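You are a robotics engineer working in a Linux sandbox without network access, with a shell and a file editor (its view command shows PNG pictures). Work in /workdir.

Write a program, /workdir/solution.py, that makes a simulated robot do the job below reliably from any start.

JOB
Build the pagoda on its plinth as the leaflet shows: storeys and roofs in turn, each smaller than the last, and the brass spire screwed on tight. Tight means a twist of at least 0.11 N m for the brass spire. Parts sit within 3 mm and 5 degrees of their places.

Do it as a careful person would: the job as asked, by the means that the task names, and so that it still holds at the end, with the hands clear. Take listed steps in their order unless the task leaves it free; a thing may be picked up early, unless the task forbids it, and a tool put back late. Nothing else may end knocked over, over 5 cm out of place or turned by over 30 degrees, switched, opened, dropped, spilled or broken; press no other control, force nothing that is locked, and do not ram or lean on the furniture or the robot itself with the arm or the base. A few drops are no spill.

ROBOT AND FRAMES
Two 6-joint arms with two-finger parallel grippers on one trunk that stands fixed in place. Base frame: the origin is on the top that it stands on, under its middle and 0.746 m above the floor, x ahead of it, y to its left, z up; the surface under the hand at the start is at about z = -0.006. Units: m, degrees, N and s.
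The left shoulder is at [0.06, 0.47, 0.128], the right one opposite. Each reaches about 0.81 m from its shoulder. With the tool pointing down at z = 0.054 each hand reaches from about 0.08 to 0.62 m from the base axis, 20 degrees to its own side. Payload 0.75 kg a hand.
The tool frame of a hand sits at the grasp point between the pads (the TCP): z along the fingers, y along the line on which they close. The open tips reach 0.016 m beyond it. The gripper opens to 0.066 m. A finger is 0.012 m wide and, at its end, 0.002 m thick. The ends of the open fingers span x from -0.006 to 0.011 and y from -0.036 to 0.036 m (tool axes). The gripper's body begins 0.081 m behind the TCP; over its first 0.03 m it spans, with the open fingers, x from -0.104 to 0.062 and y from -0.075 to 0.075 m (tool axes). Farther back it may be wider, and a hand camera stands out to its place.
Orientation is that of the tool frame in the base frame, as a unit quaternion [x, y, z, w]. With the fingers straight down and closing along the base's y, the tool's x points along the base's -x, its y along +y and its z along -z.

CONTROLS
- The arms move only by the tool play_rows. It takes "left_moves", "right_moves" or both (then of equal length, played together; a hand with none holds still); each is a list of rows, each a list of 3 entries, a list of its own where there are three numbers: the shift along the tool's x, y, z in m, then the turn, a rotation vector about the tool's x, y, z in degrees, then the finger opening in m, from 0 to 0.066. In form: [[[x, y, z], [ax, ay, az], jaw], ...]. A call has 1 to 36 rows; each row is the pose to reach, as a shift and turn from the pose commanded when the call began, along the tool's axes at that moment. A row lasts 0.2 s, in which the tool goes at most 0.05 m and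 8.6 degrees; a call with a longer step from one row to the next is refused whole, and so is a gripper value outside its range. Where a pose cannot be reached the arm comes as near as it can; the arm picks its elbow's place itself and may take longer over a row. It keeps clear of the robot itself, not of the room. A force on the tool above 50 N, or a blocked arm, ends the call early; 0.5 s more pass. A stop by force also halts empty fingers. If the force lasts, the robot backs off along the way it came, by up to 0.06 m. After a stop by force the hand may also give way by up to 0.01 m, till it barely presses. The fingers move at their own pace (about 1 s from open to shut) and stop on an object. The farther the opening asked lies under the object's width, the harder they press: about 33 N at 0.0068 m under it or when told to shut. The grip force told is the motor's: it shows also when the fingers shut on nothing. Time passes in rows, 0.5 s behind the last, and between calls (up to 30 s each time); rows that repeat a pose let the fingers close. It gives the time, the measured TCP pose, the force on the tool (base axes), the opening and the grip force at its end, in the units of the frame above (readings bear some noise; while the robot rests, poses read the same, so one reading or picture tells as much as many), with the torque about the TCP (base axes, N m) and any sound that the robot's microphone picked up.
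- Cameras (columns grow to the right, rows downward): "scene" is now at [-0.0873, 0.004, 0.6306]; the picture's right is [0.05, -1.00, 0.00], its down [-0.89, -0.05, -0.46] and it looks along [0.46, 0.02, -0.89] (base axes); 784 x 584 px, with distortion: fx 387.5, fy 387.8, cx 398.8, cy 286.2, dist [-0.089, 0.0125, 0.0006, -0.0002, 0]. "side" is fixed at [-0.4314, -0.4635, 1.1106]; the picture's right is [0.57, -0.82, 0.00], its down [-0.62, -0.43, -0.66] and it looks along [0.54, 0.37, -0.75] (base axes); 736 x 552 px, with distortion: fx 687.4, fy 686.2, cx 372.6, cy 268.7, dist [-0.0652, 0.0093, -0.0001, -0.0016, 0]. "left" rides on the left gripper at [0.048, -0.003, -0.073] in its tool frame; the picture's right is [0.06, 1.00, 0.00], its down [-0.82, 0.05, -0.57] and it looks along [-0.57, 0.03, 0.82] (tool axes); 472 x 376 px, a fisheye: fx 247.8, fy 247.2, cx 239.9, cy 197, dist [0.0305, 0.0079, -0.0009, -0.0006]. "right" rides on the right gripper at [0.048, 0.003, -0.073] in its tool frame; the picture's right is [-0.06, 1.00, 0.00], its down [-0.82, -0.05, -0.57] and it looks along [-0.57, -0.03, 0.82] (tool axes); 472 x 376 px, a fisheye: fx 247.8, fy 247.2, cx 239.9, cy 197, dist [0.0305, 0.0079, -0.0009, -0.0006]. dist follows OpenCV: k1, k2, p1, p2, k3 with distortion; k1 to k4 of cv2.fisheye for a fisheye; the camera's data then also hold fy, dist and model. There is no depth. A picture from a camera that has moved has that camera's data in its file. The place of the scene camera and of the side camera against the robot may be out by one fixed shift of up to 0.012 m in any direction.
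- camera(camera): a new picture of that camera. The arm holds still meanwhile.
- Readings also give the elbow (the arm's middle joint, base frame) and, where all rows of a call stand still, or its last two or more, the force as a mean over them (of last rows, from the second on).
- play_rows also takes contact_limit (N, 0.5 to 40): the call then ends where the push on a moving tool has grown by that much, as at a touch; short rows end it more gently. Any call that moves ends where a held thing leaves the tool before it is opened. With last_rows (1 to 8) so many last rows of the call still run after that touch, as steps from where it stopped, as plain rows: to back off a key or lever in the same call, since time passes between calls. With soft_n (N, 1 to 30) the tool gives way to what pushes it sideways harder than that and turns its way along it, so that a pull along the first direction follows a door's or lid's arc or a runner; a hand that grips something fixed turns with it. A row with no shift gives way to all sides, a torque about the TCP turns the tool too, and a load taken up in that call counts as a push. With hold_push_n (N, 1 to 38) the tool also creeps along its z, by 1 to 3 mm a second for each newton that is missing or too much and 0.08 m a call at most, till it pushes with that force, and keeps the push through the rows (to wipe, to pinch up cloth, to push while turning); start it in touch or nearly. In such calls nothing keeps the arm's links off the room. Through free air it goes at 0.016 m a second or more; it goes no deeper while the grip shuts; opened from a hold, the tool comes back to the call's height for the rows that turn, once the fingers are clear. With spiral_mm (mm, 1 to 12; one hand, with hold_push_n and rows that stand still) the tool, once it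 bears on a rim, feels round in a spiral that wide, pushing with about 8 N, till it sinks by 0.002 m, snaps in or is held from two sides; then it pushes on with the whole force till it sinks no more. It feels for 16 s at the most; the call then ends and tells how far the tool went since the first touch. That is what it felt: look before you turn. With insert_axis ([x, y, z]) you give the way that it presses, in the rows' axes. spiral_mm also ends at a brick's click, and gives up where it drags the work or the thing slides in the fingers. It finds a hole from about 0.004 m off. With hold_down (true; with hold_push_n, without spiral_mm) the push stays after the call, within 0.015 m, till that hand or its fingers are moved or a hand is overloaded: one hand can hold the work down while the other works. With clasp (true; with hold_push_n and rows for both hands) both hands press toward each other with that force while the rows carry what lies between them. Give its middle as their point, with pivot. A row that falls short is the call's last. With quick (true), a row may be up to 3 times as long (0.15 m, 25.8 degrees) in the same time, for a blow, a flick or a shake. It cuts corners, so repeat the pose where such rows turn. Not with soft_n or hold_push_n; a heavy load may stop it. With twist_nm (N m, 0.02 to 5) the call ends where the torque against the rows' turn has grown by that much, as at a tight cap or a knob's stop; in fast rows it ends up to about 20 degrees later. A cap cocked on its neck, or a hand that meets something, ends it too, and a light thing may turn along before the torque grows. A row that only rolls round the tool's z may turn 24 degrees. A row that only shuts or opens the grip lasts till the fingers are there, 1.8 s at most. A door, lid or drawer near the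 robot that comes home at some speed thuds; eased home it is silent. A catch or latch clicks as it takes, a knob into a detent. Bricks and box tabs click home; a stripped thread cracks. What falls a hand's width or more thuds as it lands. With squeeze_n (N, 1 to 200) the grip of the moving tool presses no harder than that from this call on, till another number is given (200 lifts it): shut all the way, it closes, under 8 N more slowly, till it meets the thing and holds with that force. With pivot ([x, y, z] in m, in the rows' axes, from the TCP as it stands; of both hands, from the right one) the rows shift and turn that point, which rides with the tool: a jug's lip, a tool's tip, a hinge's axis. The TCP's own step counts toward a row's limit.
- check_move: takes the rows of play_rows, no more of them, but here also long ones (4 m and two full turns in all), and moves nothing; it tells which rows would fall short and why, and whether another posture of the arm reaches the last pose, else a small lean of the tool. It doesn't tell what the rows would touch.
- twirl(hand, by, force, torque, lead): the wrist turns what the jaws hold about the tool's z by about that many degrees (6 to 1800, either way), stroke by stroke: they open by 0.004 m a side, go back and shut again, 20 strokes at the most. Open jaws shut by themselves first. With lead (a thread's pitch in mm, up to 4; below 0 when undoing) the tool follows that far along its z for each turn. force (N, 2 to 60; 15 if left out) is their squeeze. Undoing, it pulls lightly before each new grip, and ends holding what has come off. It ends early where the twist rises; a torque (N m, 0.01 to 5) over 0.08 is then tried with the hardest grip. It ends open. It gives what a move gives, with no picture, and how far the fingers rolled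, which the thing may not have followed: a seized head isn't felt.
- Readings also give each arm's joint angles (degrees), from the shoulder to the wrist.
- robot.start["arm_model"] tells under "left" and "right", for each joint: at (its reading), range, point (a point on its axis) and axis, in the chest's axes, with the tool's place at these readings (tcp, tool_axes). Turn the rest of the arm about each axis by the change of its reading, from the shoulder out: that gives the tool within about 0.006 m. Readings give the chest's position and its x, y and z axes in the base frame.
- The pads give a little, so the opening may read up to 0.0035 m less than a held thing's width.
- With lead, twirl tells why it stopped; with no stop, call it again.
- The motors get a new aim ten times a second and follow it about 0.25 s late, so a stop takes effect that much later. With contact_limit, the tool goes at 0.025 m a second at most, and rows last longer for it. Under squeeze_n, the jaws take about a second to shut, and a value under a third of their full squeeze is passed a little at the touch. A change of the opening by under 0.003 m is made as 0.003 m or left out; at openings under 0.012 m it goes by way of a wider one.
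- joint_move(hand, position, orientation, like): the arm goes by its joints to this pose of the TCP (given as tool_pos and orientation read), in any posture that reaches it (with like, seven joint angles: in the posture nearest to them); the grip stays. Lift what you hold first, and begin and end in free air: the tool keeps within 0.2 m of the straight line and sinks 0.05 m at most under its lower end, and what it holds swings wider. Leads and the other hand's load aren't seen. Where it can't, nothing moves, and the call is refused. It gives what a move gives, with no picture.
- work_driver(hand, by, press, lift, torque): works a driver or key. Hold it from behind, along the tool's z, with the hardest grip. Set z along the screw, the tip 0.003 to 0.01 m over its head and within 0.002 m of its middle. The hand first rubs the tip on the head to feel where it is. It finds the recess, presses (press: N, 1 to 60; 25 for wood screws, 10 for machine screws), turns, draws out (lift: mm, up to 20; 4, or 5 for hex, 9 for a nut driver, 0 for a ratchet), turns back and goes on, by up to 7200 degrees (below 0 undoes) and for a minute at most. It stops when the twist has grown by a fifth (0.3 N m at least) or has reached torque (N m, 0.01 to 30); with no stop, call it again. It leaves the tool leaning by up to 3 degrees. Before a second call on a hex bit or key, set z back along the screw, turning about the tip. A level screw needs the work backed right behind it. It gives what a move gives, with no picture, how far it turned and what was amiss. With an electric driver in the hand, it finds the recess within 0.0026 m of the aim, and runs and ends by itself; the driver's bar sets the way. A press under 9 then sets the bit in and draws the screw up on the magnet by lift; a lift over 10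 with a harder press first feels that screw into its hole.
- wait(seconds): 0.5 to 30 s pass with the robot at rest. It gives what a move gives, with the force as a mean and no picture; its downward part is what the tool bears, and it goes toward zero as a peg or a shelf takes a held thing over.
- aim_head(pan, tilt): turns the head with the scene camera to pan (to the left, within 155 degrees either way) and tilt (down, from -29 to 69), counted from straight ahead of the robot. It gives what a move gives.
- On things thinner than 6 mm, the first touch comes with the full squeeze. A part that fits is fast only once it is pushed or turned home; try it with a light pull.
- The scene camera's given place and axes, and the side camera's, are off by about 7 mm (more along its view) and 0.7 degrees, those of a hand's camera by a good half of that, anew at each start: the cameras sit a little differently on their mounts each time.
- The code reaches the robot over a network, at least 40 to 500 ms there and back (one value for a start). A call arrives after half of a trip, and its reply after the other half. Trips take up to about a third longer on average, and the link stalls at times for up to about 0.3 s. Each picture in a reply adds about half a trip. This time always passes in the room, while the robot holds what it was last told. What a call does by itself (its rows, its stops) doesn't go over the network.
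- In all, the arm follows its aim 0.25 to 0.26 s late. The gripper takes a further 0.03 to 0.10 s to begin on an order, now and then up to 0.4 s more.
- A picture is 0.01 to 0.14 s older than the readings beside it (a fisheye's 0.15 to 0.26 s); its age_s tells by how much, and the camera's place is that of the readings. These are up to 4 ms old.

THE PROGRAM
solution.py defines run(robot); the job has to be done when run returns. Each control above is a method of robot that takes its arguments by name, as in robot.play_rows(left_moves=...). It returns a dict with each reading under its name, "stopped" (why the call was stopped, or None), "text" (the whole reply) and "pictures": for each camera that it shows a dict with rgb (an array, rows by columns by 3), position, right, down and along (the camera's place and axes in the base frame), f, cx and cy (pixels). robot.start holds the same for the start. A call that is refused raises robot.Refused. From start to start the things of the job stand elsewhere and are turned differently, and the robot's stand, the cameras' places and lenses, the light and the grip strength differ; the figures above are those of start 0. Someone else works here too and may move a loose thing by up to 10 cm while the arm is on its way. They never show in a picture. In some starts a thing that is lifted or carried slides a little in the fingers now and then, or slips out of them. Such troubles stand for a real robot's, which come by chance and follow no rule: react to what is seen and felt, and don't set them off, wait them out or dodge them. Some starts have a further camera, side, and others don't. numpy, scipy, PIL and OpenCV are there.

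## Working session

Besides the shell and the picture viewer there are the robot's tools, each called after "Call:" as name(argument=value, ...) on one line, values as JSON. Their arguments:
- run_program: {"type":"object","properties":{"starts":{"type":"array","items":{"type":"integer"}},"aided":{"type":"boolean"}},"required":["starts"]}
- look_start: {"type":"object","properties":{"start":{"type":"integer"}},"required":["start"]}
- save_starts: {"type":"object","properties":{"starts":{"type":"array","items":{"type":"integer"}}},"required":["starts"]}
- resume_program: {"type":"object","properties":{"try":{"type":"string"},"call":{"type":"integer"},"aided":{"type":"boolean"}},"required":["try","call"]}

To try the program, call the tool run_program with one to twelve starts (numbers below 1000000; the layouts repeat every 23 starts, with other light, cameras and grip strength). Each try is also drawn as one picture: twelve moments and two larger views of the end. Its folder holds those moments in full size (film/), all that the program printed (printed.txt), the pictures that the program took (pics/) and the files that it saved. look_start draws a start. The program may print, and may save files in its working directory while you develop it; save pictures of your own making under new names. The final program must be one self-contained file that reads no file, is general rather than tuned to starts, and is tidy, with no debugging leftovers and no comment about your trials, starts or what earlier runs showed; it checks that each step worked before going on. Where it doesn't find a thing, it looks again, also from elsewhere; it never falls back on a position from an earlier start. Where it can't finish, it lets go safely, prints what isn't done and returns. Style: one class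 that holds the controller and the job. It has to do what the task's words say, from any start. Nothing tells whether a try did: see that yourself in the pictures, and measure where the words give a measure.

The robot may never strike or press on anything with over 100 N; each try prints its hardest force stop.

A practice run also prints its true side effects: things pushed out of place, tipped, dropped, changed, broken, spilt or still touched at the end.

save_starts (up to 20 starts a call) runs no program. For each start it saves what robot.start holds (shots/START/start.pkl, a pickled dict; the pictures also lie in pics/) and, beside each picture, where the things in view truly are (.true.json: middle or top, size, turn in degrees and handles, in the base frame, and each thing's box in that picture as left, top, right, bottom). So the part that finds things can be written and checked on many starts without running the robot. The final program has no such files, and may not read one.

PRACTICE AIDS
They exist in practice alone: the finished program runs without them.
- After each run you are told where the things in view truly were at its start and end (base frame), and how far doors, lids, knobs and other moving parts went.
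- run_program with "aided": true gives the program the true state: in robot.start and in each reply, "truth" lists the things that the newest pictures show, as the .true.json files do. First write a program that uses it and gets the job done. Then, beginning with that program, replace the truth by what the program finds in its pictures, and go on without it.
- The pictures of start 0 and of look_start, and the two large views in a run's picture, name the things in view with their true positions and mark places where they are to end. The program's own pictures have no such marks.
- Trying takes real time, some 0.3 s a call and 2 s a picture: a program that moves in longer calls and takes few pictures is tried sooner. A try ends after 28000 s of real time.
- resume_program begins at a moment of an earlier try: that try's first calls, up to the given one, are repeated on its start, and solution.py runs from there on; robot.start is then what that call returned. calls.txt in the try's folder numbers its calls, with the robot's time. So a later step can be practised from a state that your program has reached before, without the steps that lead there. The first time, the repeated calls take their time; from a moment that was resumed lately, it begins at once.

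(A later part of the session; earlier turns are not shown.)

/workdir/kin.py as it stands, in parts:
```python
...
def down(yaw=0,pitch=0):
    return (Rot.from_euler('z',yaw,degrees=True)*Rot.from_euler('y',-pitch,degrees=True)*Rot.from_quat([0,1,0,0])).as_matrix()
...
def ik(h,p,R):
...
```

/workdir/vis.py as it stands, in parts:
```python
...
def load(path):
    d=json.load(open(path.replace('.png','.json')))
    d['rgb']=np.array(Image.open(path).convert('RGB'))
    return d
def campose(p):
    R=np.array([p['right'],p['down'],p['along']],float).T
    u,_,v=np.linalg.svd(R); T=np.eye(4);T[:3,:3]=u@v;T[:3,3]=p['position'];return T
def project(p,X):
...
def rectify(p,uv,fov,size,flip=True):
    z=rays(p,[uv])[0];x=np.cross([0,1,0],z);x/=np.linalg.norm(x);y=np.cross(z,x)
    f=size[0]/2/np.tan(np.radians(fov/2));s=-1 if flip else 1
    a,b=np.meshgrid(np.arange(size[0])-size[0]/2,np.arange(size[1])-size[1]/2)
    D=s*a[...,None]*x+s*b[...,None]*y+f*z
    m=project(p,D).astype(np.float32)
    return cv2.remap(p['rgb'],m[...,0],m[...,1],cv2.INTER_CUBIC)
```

```bash
cd /workdir; ls runs/005_start0; python3 - <<'E'
import pickle,numpy as np
from kin import *
from vis import *
log=pickle.load(open('runs/005_start0/log.pkl','rb'))
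for i,l in enumerate(log):
    if l[0]=='move':
        r=l[4];h=l[1]
        e=(np.array(r[h+'_tool_pos'])-l[2])*1000
        if r['stopped'] or np.abs(e).max()>9: print(i,h,np.round(l[2],3),np.round(e,1),r['stopped'],r[h+'_wrist_force'],r[h+'_joint angles'],r['text'].split('\n')[0:2] if r['stopped'] else '')
print(log[2][3]['taken'])
pics=[l for l in log if l[0]=='pic']
ims=[]
for k in range(2,45,5):
    p=pics[k][3]['pictures'][pics[k][1]]
    ims.append(cv2.resize(p['rgb'][:250,40:440][::-1,::-1],None,fx=1.3,fy=1.3,interpolation=cv2.INTER_CUBIC))
Image.fromarray(np.vstack([np.hstack(ims[i:i+3]) for i in (0,3,6)])).save('pics/a.jpg',quality=92)
E
```

```text
calls.txt
film
film.png
log.pkl
pics
printed.txt
solution.py
7 left [0.431 0.409 0.05 ] [-0.3 24.6 -0.3] None [3.1, -0.1, -1.0] [5.1, -1.3, 0.0, 146.4, 175.5, 13.0, -175.5] 
9 left [0.468 0.425 0.06 ] [-11.3   5.4  -3.9] None [-4.0, 1.2, 0.5] [6.7, 3.6, 0.0, 125.0, 175.7, -25.9, -175.7] 
11 left [0.477 0.429 0.13 ] [-20.6   0.9 -73.7] None [-3.2, 2.3, -1.0] [6.8, 3.6, 0.0, 125.0, 175.5, -26.2, -175.4] 
12 left [0.543 0.29  0.13 ] [-25.2  40.9 -42.5] None [-4.0, 1.7, 0.8] [20.5, 13.9, 0.0, 103.3, 166.2, -39.4, -175.3] 
13 left [0.543 0.29  0.06 ] [16.  31.5 -9.1] None [-7.0, 1.1, 17.9] [19.7, 22.7, 0.0, 98.7, 164.5, -31.5, -174.1] 
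15 left [0.535 0.297 0.06 ] [ 26.   32.4 -12.7] None [3.8, 0.1, 11.0] [17.3, 19.8, 0.0, 112.8, 113.9, -4.7, -124.1] 
17 left [0.505 0.323 0.05 ] [55.3  6.3 -2.4] None [2.1, 0.5, 10.1] [17.2, 19.7, 0.0, 113.3, 107.6, -4.0, -117.6] 
19 left [0.493 0.291 0.05 ] [ 51.5  11.  -33.4] None [-2.6, 2.4, 1.0] [34.8, 31.7, 0.0, 102.9, 105.6, -45.9, -77.6] 
21 left [0.533 0.29  0.06 ] [ 47.9  17.  -32.9] None [-5.5, 2.1, -0.3] [25.8, 39.1, 0.0, 73.6, 153.0, -61.6, -126.8] 
23 left [0.543 0.29  0.13 ] [ 47.7   5.4 -44.9] None [-8.6, 3.1, -1.4] [22.4, 50.6, 0.0, 37.8, 168.3, -95.1, -175.0] 
24 left [0.312 0.31  0.13 ] [233.7 -31.1 -60.9] None [7.9, -3.4, -0.9] [26.0, 41.2, 0.0, 58.5, 168.1, -85.6, -175.4] 
25 left [0.312 0.31  0.06 ] [236.7 -19.5 -43.1] None [-1.4, -0.9, 4.8] [24.7, 42.3, 0.0, 66.6, 167.8, -74.5, -174.8] 
27 left [0.309 0.32  0.06 ] [234.9 -18.6 -42.2] None [3.0, -0.4, 5.9] [23.7, 25.3, 0.0, 102.1, 154.4, -27.4, -161.5] 
29 left [0.297 0.358 0.05 ] [224.9 -46.5 -30.1] None [7.2, -2.6, 4.4] [22.8, 19.5, 0.0, 119.1, 84.6, -9.6, -91.7] 
31 left [0.27  0.337 0.05 ] [240.4 -32.1 -31.3] stopped in row 5 (left hand): the force on the tool passed its limit at 54 N (the readings are from after the stop); the commanded pose is now the measured one [3.4, -1.9, -0.1] [32.5, 22.4, 0.0, 117.1, 94.6, -31.1, -82.0] ['time: 32.1', 'left_tool_pos: [0.5105, 0.3051, 0.0187]']
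33 left [0.304 0.315 0.06 ] [242.4 -13.2 -34.6] None [-5.5, 2.2, -0.2] [26.7, 32.3, 0.0, 85.5, 155.0, -54.7, -144.6] 
35 left [0.312 0.31  0.13 ] [239.4 -17.6 -69.2] None [-6.7, 2.9, -0.1] [25.4, 37.0, 0.0, 67.9, 164.8, -74.9, -175.1] 
36 left [0.227 0.208 0.13 ] [325.   81.1 -70.3] None [-6.2, 4.0, 0.0] [25.9, 37.6, 0.0, 67.3, 164.4, -75.2, -175.1] 
37 left [0.227 0.208 0.06 ] [334.3  86.3 -42.8] None [-10.0, 0.6, 24.2] [24.8, 40.9, 0.0, 69.6, 164.2, -68.4, -175.4] 
39 left [0.23  0.218 0.06 ] [327.3  88.8 -41.2] None [-27.8, 10.9, 34.3] [22.9, 25.5, 0.0, 104.5, 141.3, -20.1, -153.4] 
41 left [0.242 0.256 0.05 ] [316.9  56.7 -29.1] None [12.1, -3.4, 9.4] [21.3, 24.1, 0.0, 111.8, 90.1, -9.9, -101.4] 
43 left [0.208 0.254 0.05 ] [336.8  58.2 -30. ] stopped in row 5 (left hand): the force on the tool passed its limit at 60 N (the readings are from after the stop); the commanded pose is now the measured one [-9.9, 2.1, 10.1] [29.7, 26.2, 0.0, 111.6, 92.0, -31.3, -84.8] ['time: 43.4', 'left_tool_pos: [0.5451, 0.3126, 0.02]']
45 left [0.223 0.217 0.06 ] [359.7  88.6 -32.3] None [-6.0, 3.0, 0.3] [25.2, 37.2, 0.0, 76.9, 153.6, -56.3, -149.8] 
47 left [0.227 0.208 0.13 ] [359.8  86.7 -73. ] None [-6.2, 3.7, -0.2] [24.6, 41.8, 0.0, 60.7, 161.8, -73.9, -175.0] 
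48 left [0.33 0.35 0.2 ] [116.3  43.9 -76.5] None [5.2, -2.1, -0.9] [19.6, 5.8, 0.0, 105.1, 161.3, -64.3, -69.7] 
58 right [ 0.161 -0.03   0.06 ] [-11.8 -44.5   0.5] None [-1.3, -3.1, -1.0] [78.0, 1.2, 0.0, 136.9, -153.9, 2.8, 154.6] 
60 right [ 0.163 -0.02   0.13 ] [-14.7 -54.6 -70.1] None [-2.0, -1.6, -0.8] [77.9, 1.2, 0.0, 136.8, -150.9, 2.3, 152.6] 
61 right [ 0.349 -0.035  0.13 ] [-58.7  29.   27.6] None [-2.3, -3.1, -0.3] [58.7, 9.1, 0.0, 103.2, -151.7, -27.8, 165.1] 
62 right [ 0.349 -0.035  0.06 ] [-41.   73.9  47.5] None [-2.4, -3.6, -0.1] [60.1, 21.2, 0.0, 95.6, -150.9, -23.3, 165.1] 
64 right [ 0.339 -0.037  0.06 ] [-31.6  77.8  39.1] None [3.7, 2.9, -1.7] [61.8, 20.5, 0.0, 105.5, -78.1, -6.7, 93.0] 
66 right [ 0.3   -0.046  0.05 ] [ 5.9 85.5 47.8] None [0.9, 4.0, -2.5] [62.2, 20.4, 0.0, 106.5, -63.4, -6.4, 78.5] 
68 right [ 0.319 -0.075  0.05 ] [ 13.1 109.3  47.5] None [-3.5, -2.7, 1.1] [46.5, 31.1, 0.0, 93.6, -95.1, -48.7, 74.3] 
70 right [ 0.343 -0.043  0.06 ] [ -8.1 108.9  56.7] None [-3.4, -5.1, -1.0] [53.3, 38.0, 0.0, 61.9, -145.8, -62.2, 125.7] 
72 right [ 0.349 -0.035  0.13 ] [-3.8 94.7 43.8] None [-1.6, -2.0, -0.2] [55.7, 54.5, 0.0, 14.8, -161.4, -98.4, 174.6] 
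73 right [ 0.371 -0.3    0.13 ] [ 20.8 330.5  10.6] None [0.5, 1.1, -1.6] [50.1, 54.2, 0.0, 22.0, -160.5, -95.2, 175.3] 
74 right [ 0.371 -0.3    0.06 ] [  9.7 353.3  30.5] None [-0.3, -1.4, 0.0] [52.4, 53.1, 0.0, 34.1, -160.6, -82.6, 173.8] 
76 right [ 0.362 -0.296  0.06 ] [ 12.7 340.8  13.6] None [2.7, 3.9, -0.7] [52.6, 31.5, 0.0, 85.6, -138.0, -28.0, 148.4] 
78 right [ 0.343 -0.288  0.05 ] [ 18.  320.   12.2] None [3.3, 3.9, -1.4] [54.5, 28.5, 0.0, 104.5, -46.6, -18.5, 58.2] 
80 right [ 0.342 -0.309  0.05 ] [ 33.7 340.2  16.4] None [-4.1, -3.0, 0.9] [41.9, 40.0, 0.0, 87.4, -90.0, -54.1, 65.2] 
82 right [ 0.361 -0.303  0.06 ] [ 17.3 345.   22.6] None [-4.3, -4.7, -0.5] [47.2, 39.9, 0.0, 67.2, -137.3, -57.1, 111.2] 
84 right [ 0.371 -0.3    0.13 ] [ 20.9 328.3  21.3] None [-4.7, -6.6, -1.5] [49.8, 51.7, 0.0, 25.0, -160.0, -93.7, 174.8] 
85 right [ 0.446 -0.126  0.13 ] [-145.9  207.    51.2] None [-1.6, -2.6, -0.7] [60.7, 53.1, 0.0, 16.0, -162.5, -97.8, 174.3] 
86 right [ 0.446 -0.126  0.06 ] [-157.   227.6   59.5] None [-2.8, -7.8, -1.7] [62.8, 51.0, 0.0, 32.3, -163.1, -83.5, 172.2] 
88 right [ 0.436 -0.126  0.06 ] [-151.3  222.3   45.9] None [2.6, 5.5, -0.8] [62.6, 29.2, 0.0, 84.0, -140.4, -28.7, 147.0] 
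90 right [ 0.426 -0.126  0.04 ] [-143.2  218.5   55. ] None [1.0, 2.7, 0.1] [63.6, 28.0, 0.0, 100.0, -52.2, -18.7, 59.4] 
92 right [ 0.431 -0.139  0.04 ] [-142.7  231.8   52.1] None [-3.1, -3.5, 1.3] [52.6, 39.5, 0.0, 82.5, -93.5, -54.0, 66.2] 
94 right [ 0.438 -0.132  0.06 ] [-145.4  225.    44.1] None [-0.4, -2.1, -1.6] [57.2, 38.8, 0.0, 64.7, -139.9, -58.0, 110.2] 
96 right [ 0.446 -0.126  0.13 ] [-143.9  205.    52.7] None [-3.2, -5.6, -1.1] [60.5, 50.6, 0.0, 20.6, -162.7, -95.4, 173.0] 
97 right [ 0.214 -0.262  0.13 ] [130.5  97.3 -47.2] None [3.5, 2.0, -0.4] [36.9, 14.0, 0.0, 103.1, -155.3, -61.1, 108.7] 
98 right [ 0.214 -0.262  0.06 ] [124.3 120.7 -31. ] None [1.0, 0.6, 1.0] [40.1, 20.1, 0.0, 105.6, -152.3, -50.9, 106.9] 
100 right [ 0.205 -0.266  0.06 ] [131.5 119.5 -37. ] None [0.2, 1.2, 1.0] [28.9, 22.2, 0.0, 119.5, -106.2, -51.3, 57.7] 
102 right [ 0.187 -0.275  0.05 ] [150.2 115.  -30. ] None [-6.9, -7.0, 26.5] [21.9, 30.5, 0.0, 123.6, -88.4, -67.5, 34.2] 
104 right [ 0.201 -0.289  0.05 ] [150.9 133.8 -31.9] None [-13.8, -8.6, 22.9] [22.8, 43.1, 0.0, 94.0, -117.5, -87.6, 31.7] 
106 right [ 0.21  -0.271  0.06 ] [133.8 123.1 -46. ] None [3.3, 2.0, -1.5] [30.7, 28.5, 0.0, 103.2, -132.0, -62.7, 44.8] 
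108 right [ 0.214 -0.262  0.13 ] [129.8  94.1 -51.2] None [-0.3, 0.2, -2.5] [36.5, 14.0, 0.0, 104.0, -154.8, -60.7, 108.0] 
```

View /workdir/pics/a.jpg

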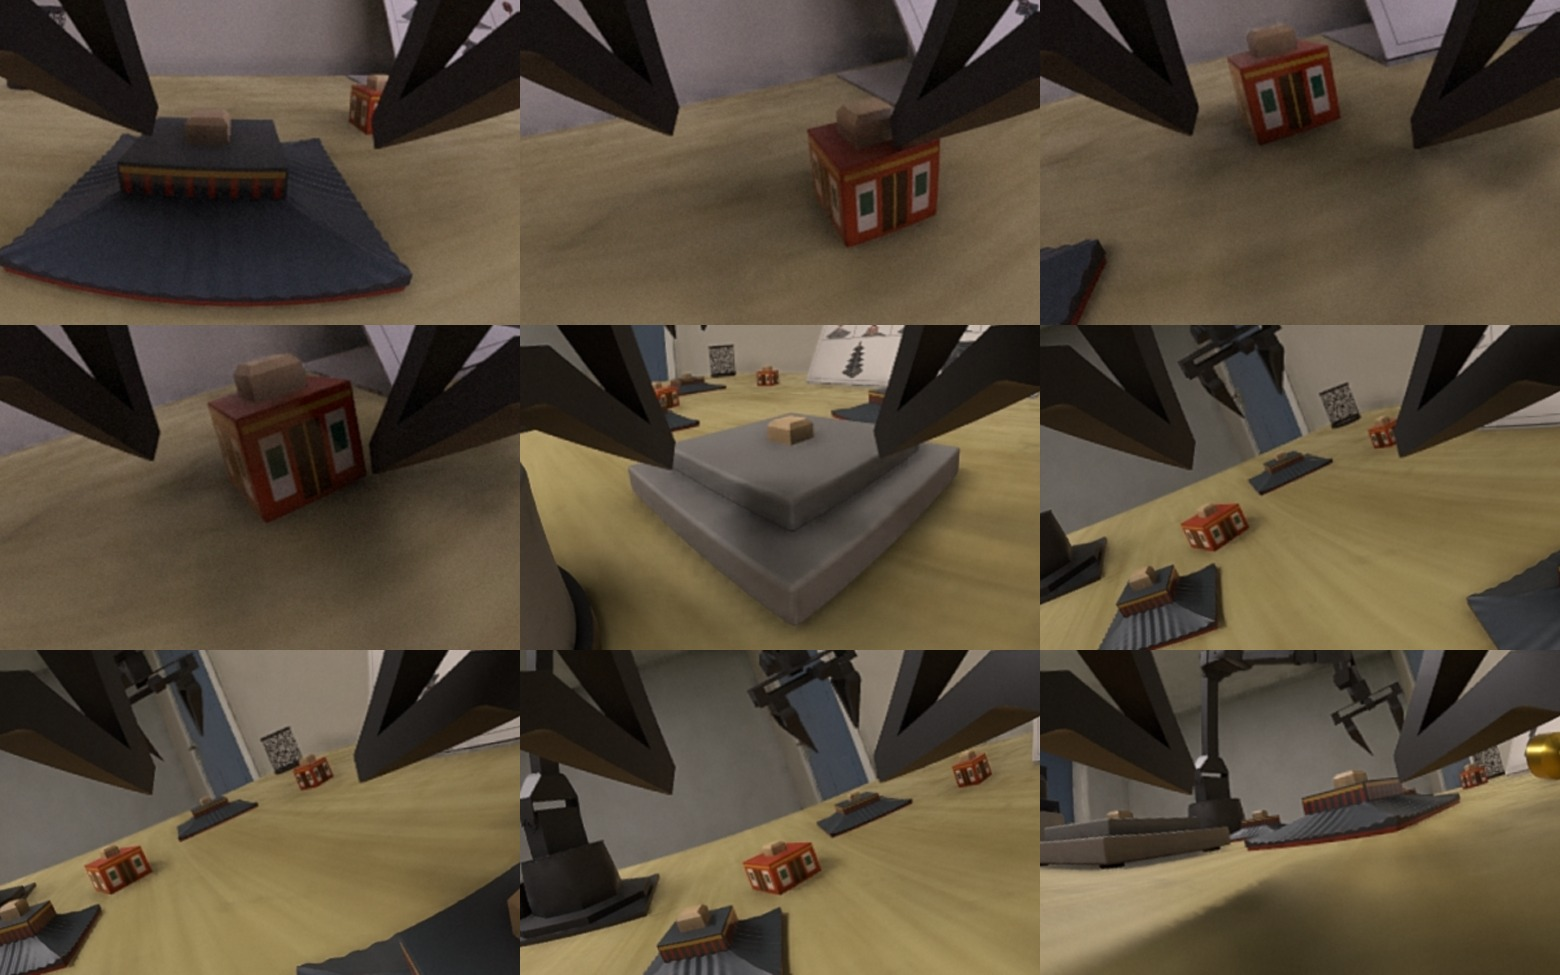

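```bash
cd /workdir; python3 - <<'E'
import pickle,numpy as np
from kin import *
log=pickle.load(open('runs/005_start0/log.pkl','rb'))
for i in (5,7,9,11):
    r=log[i][4]
    print(i,[k for k in r if not k.startswith(('left_','right_'))]);print([l for l in r['text'].split('\n') if not l.startswith(('left_','right_','chest'))])
    print(np.round(np.degrees(ik('left',np.array(log[i][2]),log[i][3]))))
E
```

```text
5 ['stopped', 'text', 'time', "left joints allow a turn about the tool's z of", 'chest position', 'chest axes', 'head pan, tilt', 'truth', 'pictures']
['time: 7.7', "left joints allow a turn about the tool's z of: [30.0, -310.0]", 'head pan, tilt: [3.1, 62.7]']
[   3.   -1.  146. -127.   18.  142.]
7 ['stopped', 'text', 'time', 'left hand out of reach, approached as far as the arm can', "left joints allow a turn about the tool's z of", 'chest position', 'chest axes', 'head pan, tilt', 'truth', 'pictures']
['time: 9.0', 'left hand out of reach, approached as far as the arm can: row 2 (row 2: joint 4, 6 at its end (1 is at the shoulder); short by 0.004 m and 3.0 degrees)', "left joints allow a turn about the tool's z of: [0.0, -350.0]", 'head pan, tilt: [3.1, 62.7]']
[ -27.    4.  138.   86.   36. -125.]
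9 ['stopped', 'text', 'time', 'left hand out of reach, approached as far as the arm can', "left joints allow a turn about the tool's z of", 'chest position', 'chest axes', 'head pan, tilt', 'truth', 'pictures']
['time: 10.8', 'left hand out of reach, approached as far as the arm can: row 5 (row 5: joint 4, 6 at its end (1 is at the shoulder); short by 0.009 m and 6.0 degrees)', "left joints allow a turn about the tool's z of: [0.0, -350.0]", 'head pan, tilt: [3.1, 62.7]']
[-12.   9. 115.  18.  41. -48.]
11 ['stopped', 'text', 'time', 'left hand out of reach, approached as far as the arm can', "left joints allow a turn about the tool's z of", 'chest position', 'chest axes', 'head pan, tilt', 'truth', 'pictures']
['time: 11.8', 'left hand out of reach, approached as far as the arm can: row 1 (row 1: joint 4, 6 at its end (1 is at the shoulder); short by 0.009 m and 6.0 degrees)', "left joints allow a turn about the tool's z of: [0.0, -350.0]", 'head pan, tilt: [3.1, 62.7]']
[-6. 14. 91.  0. 75. 10.]
```

```bash
cd /workdir; (cat kin.py | sed '/^if __name__/,$d'; cat <<'E'
import pickle
LO=np.radians([-170,-100,14,-170,18,-170]);HI=np.radians([170,66,172,170,122,170])
def run(robot):
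    st=robot.start
    cmd={}
    log=[]
    for h in ('left','right'):
        p=np.array(st[h+'_tool_pos']);R=down(0)
        r=robot.joint_move(hand=h,position=list(p),orientation=list(Rot.from_matrix(R).as_quat())); cmd[h]=(p,R)
        print(r['text'][:200],r[h+'_tool_pos']-p)
    def move(h,p,R,jaw=0.066,n=None,hold=0,**kw):
        p0,R0=cmd[h]
        d=R0.T@(np.array(p)-p0); rv=Rot.from_matrix(R0.T@R).as_rotvec(degrees=True)
        n=n or int(max(2,np.ceil(np.linalg.norm(d)/0.03),np.ceil(np.linalg.norm(rv)/7)))
        for k in range(1,n+1):
            q=ik(h,p0+R0@d*k/n,R0@Rot.from_rotvec(rv*k/n,degrees=True).as_matrix())
            if q is None or (q<LO).any() or (q>HI).any(): print('skip',h,p); return None
        rows=[[list(d*k/n),list(rv*k/n),jaw] for k in list(range(1,n+1))+[n]*hold]
        r=robot.play_rows(**{h+'_moves':rows},**kw)
        cmd[h]=(np.array(p),R)
        log.append(('move',h,p,R,{k:v for k,v in r.items()}))
        return r
    def pic(c,tag):
        r=robot.camera(camera=c); log.append(('pic',c,tag,r))
        return r
    T={t['name']:t for t in st['truth']}
    def views(h,name,yaw0,back=0.04,z=0.06):
        c=np.array(T[name]['centre']); 
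        move(h,[c[0],c[1],0.13],down(yaw0))
        for dy,pitch,b,zz in [(0,0,0,0.06),(0,30,0.0,0.06),(0,35,back,z),(40,30,back,z),(40,10,0.0,0.06)]:
            y=np.radians(yaw0+dy)
            if move(h,[c[0]-b*np.cos(y),c[1]-b*np.sin(y),zz],down(yaw0+dy,pitch),hold=1): pic(h,name)
        move(h,[c[0],c[1],0.13],down(yaw0))
    views('left','largest pagoda roof',-16-20)
    views('left','smallest pagoda storey',-11-30)
    views('left','second largest pagoda storey',-73)
    views('left','second smallest pagoda roof',-108)
    move('left',[0.33,0.35,0.2],down(0))
    views('right','pagoda plinth',36,0.06,0.07)
    views('right','second largest pagoda roof',53-40)
    views('right','smallest pagoda roof',-23,0.03)
    views('right','brass spire',0,0.0,0.05)
    views('right','second smallest pagoda storey',25,0.01)
    for jaw in (0.066,0.05,0.035,0.02,0.0):
        move('right',[0.3,-0.18,0.09],down(25),jaw,hold=5);pic('right','jaw')
        move('left',[0.42,0.2,0.09],down(0),jaw,hold=5);pic('left','jaw')
    pickle.dump(log,open('log.pkl','wb'))
E
) > solution.py
```

```text
(no output)
```

Call:
run_program(starts=[0], aided=true)

```text
start 0: the program ran to its end; ended at 146 s after 129 calls; force stops 0; side effects: none; picture: runs/006_start0/film.png
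truly, at the start (base frame, m): pagoda plinth middle [0.163, -0.02, 0.014], turned 166.0 degrees; largest pagoda storey middle [0.06, -0.274, 0.014], turned 168.0 degrees; largest pagoda roof middle [0.477, 0.429, 0.013], turned 164.0 degrees; second largest pagoda storey middle [0.312, 0.31, 0.014], turned 17.0 degrees; second largest pagoda roof middle [0.349, -0.035, 0.013], turned 53.0 degrees; second smallest pagoda storey middle [0.214, -0.262, 0.014], turned 155.0 degrees; second smallest pagoda roof middle [0.227, 0.208, 0.013], turned 72.0 degrees; smallest pagoda storey middle [0.543, 0.29, 0.014], turned 79.0 degrees; smallest pagoda roof middle [0.371, -0.3, 0.012], turned 157.0 degrees; brass spire middle [0.446, -0.126, 0.002], turned -88.0 degrees; pagoda leaflet middle [0.631, -0.016, 0.126], turned -106.0 degrees
truly, at the end (base frame, m): pagoda plinth middle [0.163, -0.02, 0.014], turned 166.0 degrees; largest pagoda storey middle [0.06, -0.274, 0.014], turned 168.0 degrees; largest pagoda roof middle [0.477, 0.429, 0.013], turned 164.0 degrees; second largest pagoda storey middle [0.312, 0.31, 0.014], turned 17.0 degrees; second largest pagoda roof middle [0.349, -0.035, 0.013], turned 53.0 degrees; second smallest pagoda storey middle [0.214, -0.262, 0.014], turned 155.0 degrees; second smallest pagoda roof middle [0.227, 0.208, 0.013], turned 72.0 degrees; smallest pagoda storey middle [0.543, 0.29, 0.014], turned 79.0 degrees; smallest pagoda roof middle [0.371, -0.3, 0.012], turned 157.0 degrees; brass spire middle [0.446, -0.126, 0.002], turned -88.0 degrees; pagoda leaflet middle [0.631, -0.016, 0.126], turned -106.0 degrees
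time: 0.8
left_tool_pos: [0.3491, 0.2306, 0.241]
left_orientation: [0.002, 1.0, 0.006, -0.008]
left_wrist_force: [2.9, -2.7, 1.7]
left_moment: [0.04, 0.05, -0.03]
left_finger_gap: 0.066
left_finger_fo [ 0.0009 -0.0009 -0.0067]
time: 1.7
left_tool_pos: [0.3492, 0.2306, 0.2408]
left_orientation: [0.002, 1.0, 0.006, -0.008]
left_wrist_force: [2.3, -1.7, 1.5]
left_moment: [0.06, 0.02, -0.01]
left_finger_gap: 0.066
left_finger_f [ 0.0008  0.0009 -0.0085]
skip left [np.float64(0.437097437989607), np.float64(0.42620974105023496), 0.06]
```

```bash
cd /workdir; python3 - <<'E'
import pickle,numpy as np
from kin import *
from vis import *
np.set_printoptions(suppress=True,linewidth=200)
log=pickle.load(open('runs/006_start0/log.pkl','rb'))
for i,l in enumerate(log):
    if l[0]=='move' and i%4==0:
        r=l[4];h=l[1]
        e=(np.array(r[h+'_tool_pos'])-l[2])*1000
        qc=np.degrees(ik(h,np.array(l[2]),l[3]))
        ja=np.array(r[h+'_joint angles'])[[0,1,3,4,5,6]]*([-1,1,1,-1,1,-1] if h=='left' else 1)
        q=np.degrees(ik(h,np.array(r[h+'_tool_pos']),Rot.from_quat(r[h+'_orientation']).as_matrix()))
        print(i,h,np.round(e,1),ja,np.round(ja-qc,1),np.round(q-ja,2))
pics=[l for l in log if l[0]=='pic']
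for k,l in enumerate(pics): print(k,l[2][:20],end='; ')
ims=[]
for k,uv,fov in [(1,(245,90),90),(6,(245,90),50),(16,(245,80),70),(21,(245,90),90),(26,(245,70),80),(31,(245,90),70),(35,(245,70),50),(37,(245,70),50),(41,(245,70),50)]:
    p=pics[k][3]['pictures'][pics[k][1]]
    im=rectify(p,uv,fov,(520,380))
    ims.append((255*(im/255.)**0.7).astype(np.uint8))
Image.fromarray(np.vstack([np.hstack(ims[i:i+3]) for i in (0,3,6)])).save('pics/a.jpg',quality=92)
E
```

```text
0 left [-5.2 -0.6 -8.5] [-5.7 14.2 91.8 -0.  75.7 30.1] [-0.1  0.6  0.8 -0.   0.3 -0.3] [-0.02 -0.08  0.12 -0.11 -0.07 -0.04]
48 right [ 1.1 -0.6 -3. ] [76.9 26.4 85.9  0.1 68.6 40.8] [-0.2  0.8 -0.6  0.1  0.7 -0.3] [ 0.04 -0.15  0.09 -0.06 -0.01  0.13]
52 right [  2.3  -1.7 -10.1] [ 95.9  11.1 117.1 -45.4  44.   91.1] [-0.4  1.5 -0.1  0.4 -0.1 -0.5] [-0.02 -0.09  0.1  -0.1  -0.12  0.06]
56 right [-3.7 -6.6 -8.2] [77.6 20.2 97.6 -0.5 53.8  1.8] [ 0.4  0.4  1.1 -0.2  0.1  0.5] [-0.04 -0.09 -0.01 -0.02  0.07  0.04]
60 right [-2.5 -0.1 -6.2] [56.6 38.2 65.9  0.  76.6 43.3] [ 0.2  0.7  0.1  0.  -0.  -0.1] [ 0.03 -0.08  0.1  -0.02  0.02  0.01]
64 right [ -1.2  -3.1 -15. ] [ 70.9  24.1  99.5 -41.7  46.5  84.2] [-0.   1.9 -0.3  0.7  0.3 -0.7] [ 0.02 -0.07  0.15 -0.2   0.09  0.32]
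68 right [ -5.3  -3.4 -10. ] [56.9 31.2 79.6 -0.6 60.7  3.8] [ 0.3  0.6  1.   0.1 -0.1 -0.1] [-0.02 -0.16  0.13  0.03 -0.07  0.03]
72 right [-0.7  1.3 -0.7] [ 28.8   8.  113.7   0.1  58.7  51.7] [ 0.1  0.4 -0.4  0.1  0.4  0. ] [ 0.02 -0.15  0.16  0.06 -0.08 -0.  ]
76 right [-0.4 -2.4 -7.5] [ 51.3   2.5 131.3 -47.4  47.8 107.5] [-0.6  1.2  0.1  0.4 -0.6 -0.4] [ 0.11 -0.11  0.11 -0.21  0.04  0.34]
80 right [-6.8 -1.3 -5.4] [ 30.3   2.6 122.6  -3.1  46.3  14.8] [ 0.4  0.3  0.8 -0.   0.1 -0.1] [-0.01 -0.1   0.07  0.02  0.07 -0.09]
84 right [ 2.1 -2.5 -5.3] [41.3 37.2 67.6  0.1 75.7 41.7] [-0.4  0.8 -0.3  0.1 -0.  -0. ] [ 0.06 -0.16  0.16 -0.13 -0.01  0.24]
88 right [  0.3  -5.1 -14.8] [ 51.3  27.3  96.4 -41.1  42.7  78.8] [-0.4  1.7  0.   0.5  0.  -0.4] [-0.05 -0.18  0.1  -0.12 -0.1   0.09]
92 right [-5.5 -1.8 -9.6] [42.1 30.3 81.  -0.6 60.2  2.3] [ 0.3  0.7  0.7 -0.2  0.1  0.3] [ 0.05 -0.1   0.08  0.06  0.05 -0.02]
96 right [ 1.  -1.2  0.1] [ 53.1  -8.5 133.9   0.   54.8  28.5] [-0.4  0.2 -0.1  0.   0.2  0. ] [ 0.06 -0.14  0.07 -0.01  0.03  0.18]
100 right [ 0.6 -2.1 -3.2] [ 74.7 -21.7 155.3 -51.1  34.1  90.1] [-0.5  0.7 -0.1  0.5 -0.1 -0.6] [ 0.02 -0.1   0.08  0.03  0.02 -0.01]
104 right [-1.9 -5.9 -4.3] [ 51.3 -14.5 141.5   3.2  44.3 -15.4] [-0.4  0.1  0.8 -0.1  0.   0. ] [-0.09 -0.1   0.03  0.1   0.01 -0.08]
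0 largest pagoda roof; 1 largest pagoda roof; 2 largest pagoda roof; 3 largest pagoda roof; 4 smallest pagoda stor; 5 smallest pagoda stor; 6 smallest pagoda stor; 7 smallest pagoda stor; 8 smallest pagoda stor; 9 second largest pagod; 10 second largest pagod; 11 second largest pagod; 12 second largest pagod; 13 second largest pagod; 14 second smallest pago; 15 second smallest pago; 16 second smallest pago; 17 second smallest pago; 18 second smallest pago; 19 pagoda plinth; 20 pagoda plinth; 21 pagoda plinth; 22 pagoda plinth; 23 pagoda plinth; 24 second largest pagod; 25 second largest pagod; 26 second largest pagod; 27 second largest pagod; 28 second largest pagod; 29 smallest pagoda roof; 30 smallest pagoda roof; 31 smallest pagoda roof; 32 smallest pagoda roof; 33 smallest pagoda roof; 34 brass spire; 35 brass spire; 36 brass spire; 37 brass spire; 38 brass spire; 39 second smallest pago; 40 second smallest pago; 41 second smallest pago; 42 second smallest pago; 43 second smallest pago; 44 jaw; 45 jaw; 46 jaw; 47 jaw; 48 jaw; 49 jaw; 50 jaw; 51 jaw; 52 jaw; 53 jaw; 
```

View /workdir/pics/a.jpg

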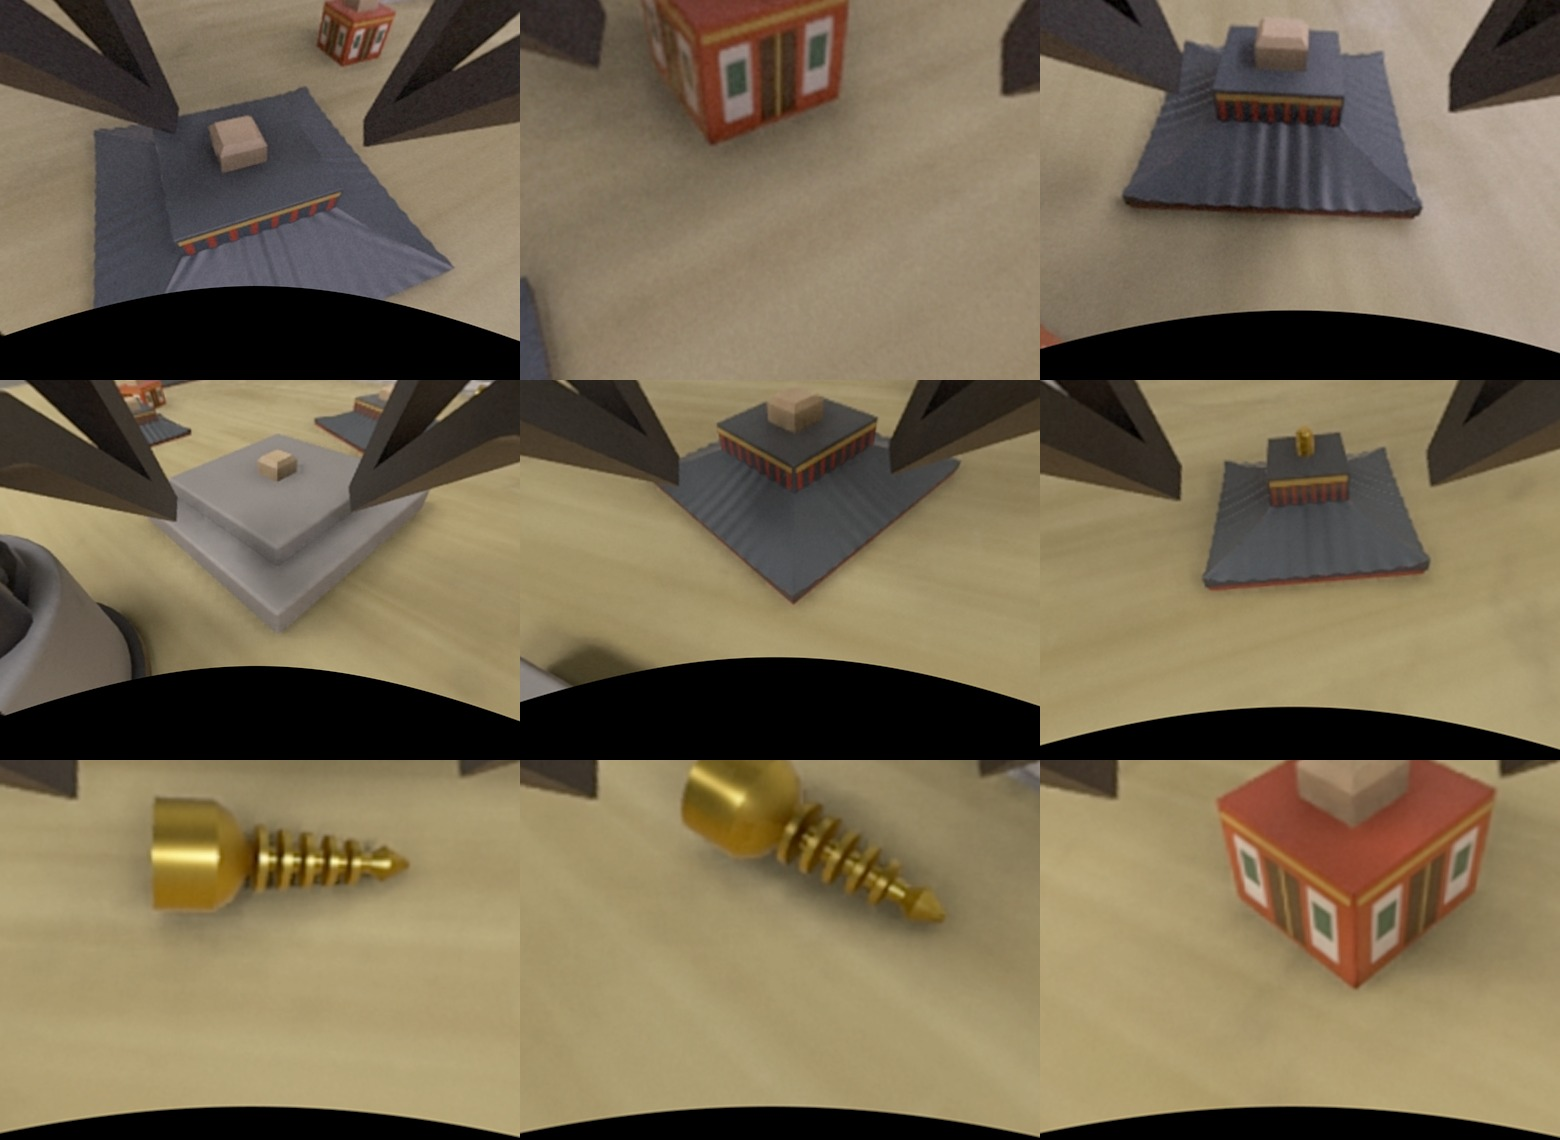

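```bash
cd /workdir; python3 - <<'E'
import pickle,numpy as np
from kin import *
from vis import *
from PIL import ImageDraw
log=pickle.load(open('runs/006_start0/log.pkl','rb'))
pics=[(i,l) for i,l in enumerate(log) if l[0]=='pic']
ims=[]
for k in (44,48):
    i,l=pics[k]
    p=l[3]['pictures'][l[1]]; print(log[i-1][4][l[1]+'_finger_gap'])
    im=Image.fromarray((255*(p['rgb'][120:]/255.)**0.55).astype(np.uint8)).resize((472*3,256*3),Image.BICUBIC)
    d=ImageDraw.Draw(im)
    for x in range(0,472,20):
        for y in range(120,376,20):
            d.ellipse([x*3,(y-120)*3,x*3+2,(y-120)*3+2],fill=(0,255,255))
        d.text((x*3,3),str(x),fill=(0,0,255))
    for y in range(120,376,20): d.text((3,(y-120)*3),str(y),fill=(0,255,255))
    ims.append(np.array(im))
for k in range(44,54):
    i,l=pics[k];print(log[i-1][4][l[1]+'_finger_gap'],end=' ')
Image.fromarray(np.vstack(ims)).save('pics/a.jpg',quality=92)
E
```

```text
0.066
0.0351
0.066 0.066 0.0499 0.0499 0.0351 0.0351 0.02 0.02 0.0 0.0 
```

View /workdir/pics/a.jpg

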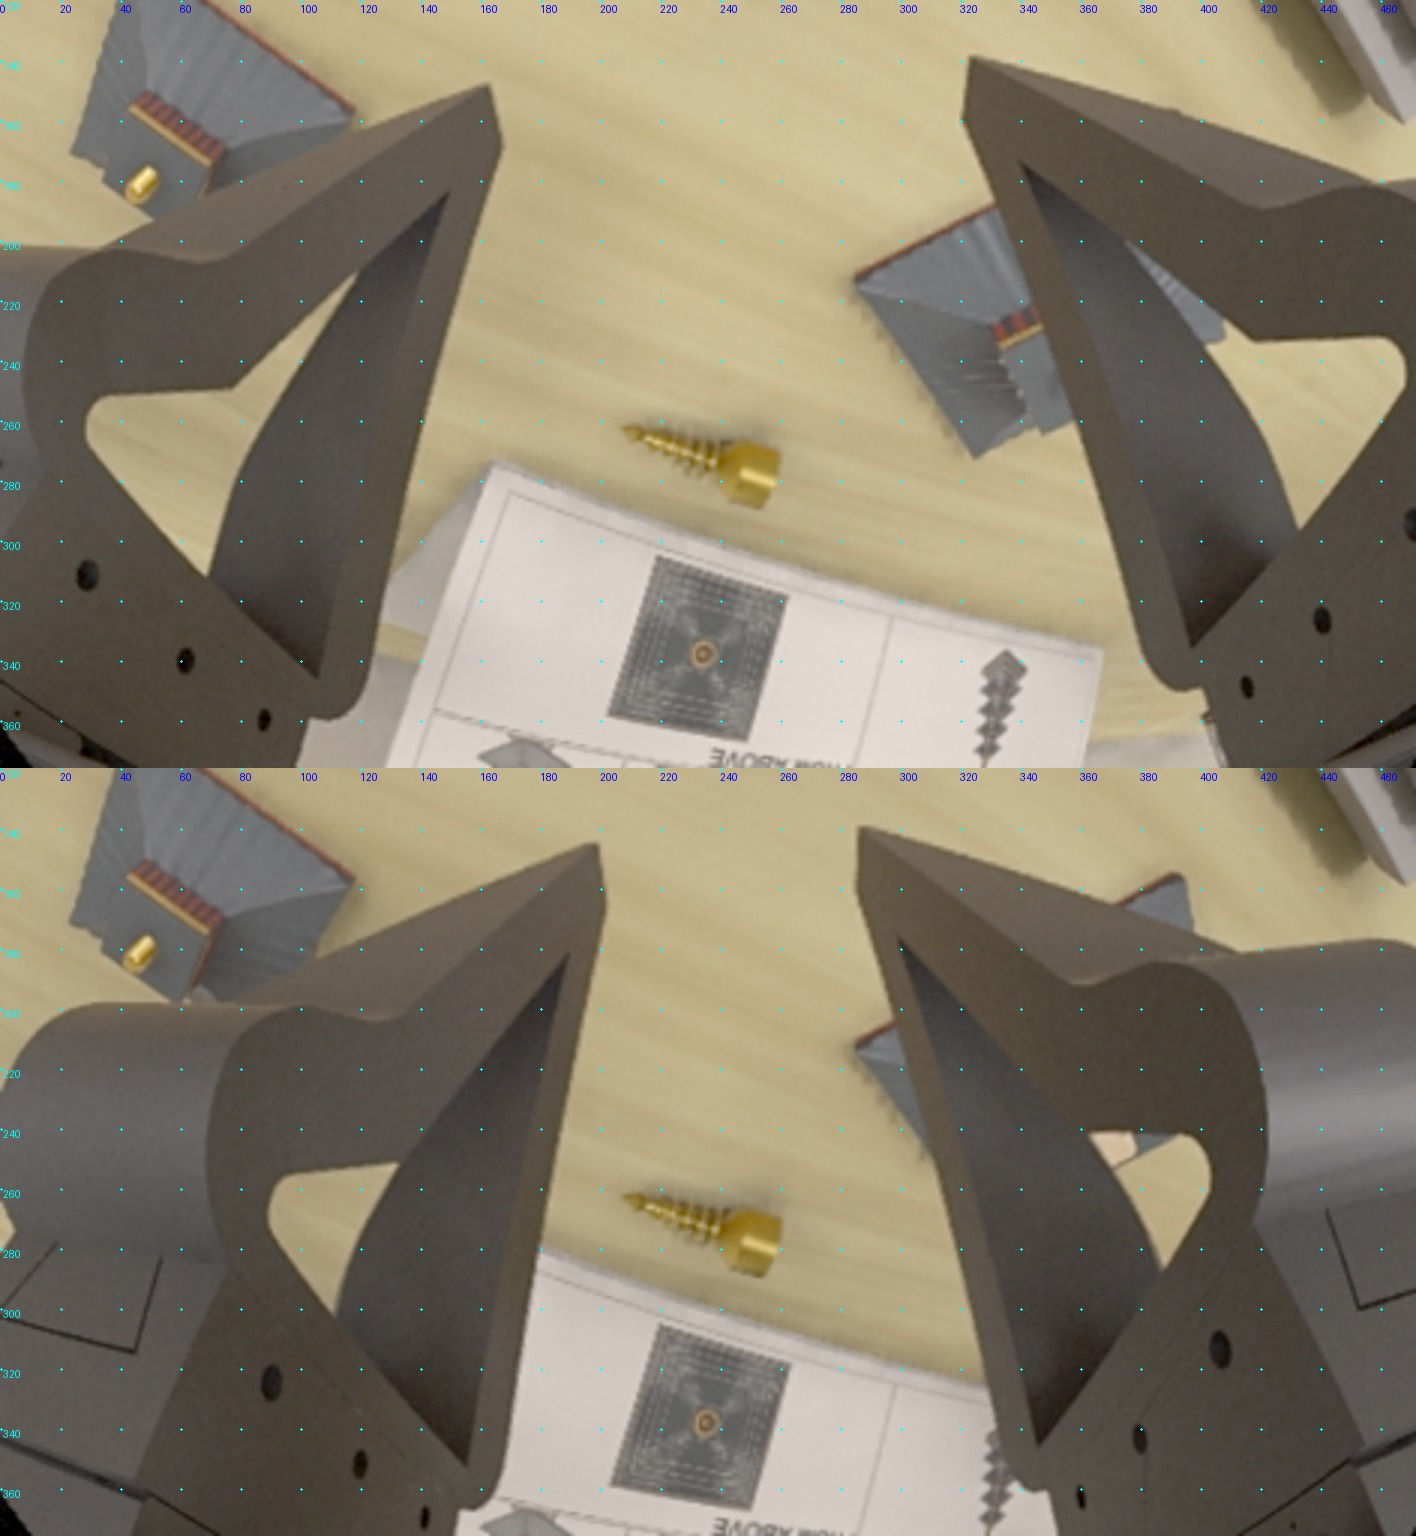

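```bash
cd /workdir; cat > geo.py <<'E'
import numpy as np, cv2, pickle
from scipy.spatial.transform import Rotation as Rot
from scipy.optimize import least_squares
from vis import *
np.set_printoptions(suppress=True,linewidth=200,precision=3)
def pose(p=(0,0,0),R=np.eye(3)):
    T=np.eye(4);T[:3,:3]=R;T[:3,3]=p;return T
def twist(x): return pose(x[:3],Rot.from_rotvec(x[3:]).as_matrix())
def app(T,X): return X@T[:3,:3].T+T[:3,3]
inv=np.linalg.inv
def tool(r,h): return pose(r[h+'_tool_pos'],Rot.from_quat(r[h+'_orientation']).as_matrix())
def rz(a): c,s=np.cos(a),np.sin(a); return np.array([[c,-s,0],[s,c,0],[0,0,1]])
def getpics(run):
    log=pickle.load(open(run+'/log.pkl','rb'));out=[];last=None
    for l in log:
        if l[0]=='move': last=l
        else: out.append(dict(h=l[1],tag=l[2],p=l[3]['pictures'][l[1]],r=last[4],truth={t['name']:t for t in l[3]['truth']},cmd=pose(last[2],last[3])))
    return out
if __name__=='__main__':
    P=getpics('runs/006_start0')
    for h in ('left','right'):
        M=np.array([inv(tool(x['r'],h))@campose(x['p']) for x in P if x['h']==h])
        print(h,M.mean(0)*[1,1,1,1000],M.std(0)[:3,3]*1000,np.degrees(M.std(0)[:3,:3]).max())
    M=M.mean(0);p=P[44]['p']
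    def tri(obs):
        def f(X):
            return np.concatenate([project(p,app(inv(M),np.array([X[0],s*(X[1]+g/2),X[2]])))-uv for s,g,uv in obs])
        r=least_squares(f,[0,0,0.]);return r.x*1000,r.fun
    for n,o in dict(A=[(162.5,148),(199,145),(323.5,138.5),(286,139)],B=[(167,168),(201.5,166),(321,159.5),(285.5,160)],C=[(122,345),(167,355),(381,337),(335,348)],
        E=[(77.5,249),(132.5,251),(418,233)],h2=[(61.5,340),(120,352),(440.5,326),(380,343)],h3=[(88,359),(141.5,369.5),(415.5,348.5),(360,362.5)],
        V=[(149,183),(189,181),(340,173),(299,175)],W=[(106,346),(155,353),(397,336),(345,346)],K=[(70,207),(127,203),(421,189),(360,192)],bump=[(8,240),(68,245),None,(422,235)]).items():
        print(n,*tri([(s,g,uv) for (s,g),uv in zip([(-1,.066),(-1,.0351),(1,.066),(1,.0351)],o) if uv]))
E
python3 geo.py
```

```text
left [[   0.059   -0.816   -0.574   48.847]
 [   0.998    0.048    0.034   -2.49 ]
 [  -0.      -0.576    0.818  -73.152]
 [   0.       0.       0.    1000.   ]] [0.165 0.184 0.125] 0.062478709079993644
right [[  -0.059   -0.816   -0.575   47.684]
 [   0.998   -0.048   -0.035    1.933]
 [   0.      -0.576    0.818  -73.928]
 [   0.       0.       0.    1000.   ]] [0.161 0.185 0.157] 0.07614908469970207
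A [ 9.55   0.268 18.973] [-1.203 -0.392 -1.879 -0.528 -1.888  0.492 -1.067  0.735]
B [-0.674  0.63  20.047] [-0.994 -0.272 -1.46  -0.712 -1.546  0.308 -0.785  0.908]
C [-26.643   7.922 -48.755] [-1.696  2.064 -2.317 -2.572 -1.999  1.706 -1.691 -0.8  ]
E [ 12.503   5.122 -41.314] [-2.947 -0.328 -0.746 -0.584 -3.504  1.246]
h2 [  0.297   8.58  -58.891] [-1.743 -0.881 -4.008 -1.061 -3.116  1.516 -2.439  0.792]
h3 [-11.731   8.376 -58.891] [-1.753 -0.1   -3.087 -0.728 -2.818  0.795 -1.884  0.363]
V [2.662 2.522 2.1  ] [-1.172  0.14  -2.023 -0.397 -1.941  0.569 -1.204  0.016]
W [-17.274   7.839 -52.292] [-1.764 -0.43  -2.216 -0.495 -2.763  0.383 -1.141  0.79 ]
K [ 20.194   6.626 -35.195] [-2.099 -0.795 -3.706  0.62  -3.489  0.337 -2.24   0.313]
bump [ 23.93    9.988 -51.504] [ 0.82   2.893 -3.464  1.341 -2.874 -3.341]
```

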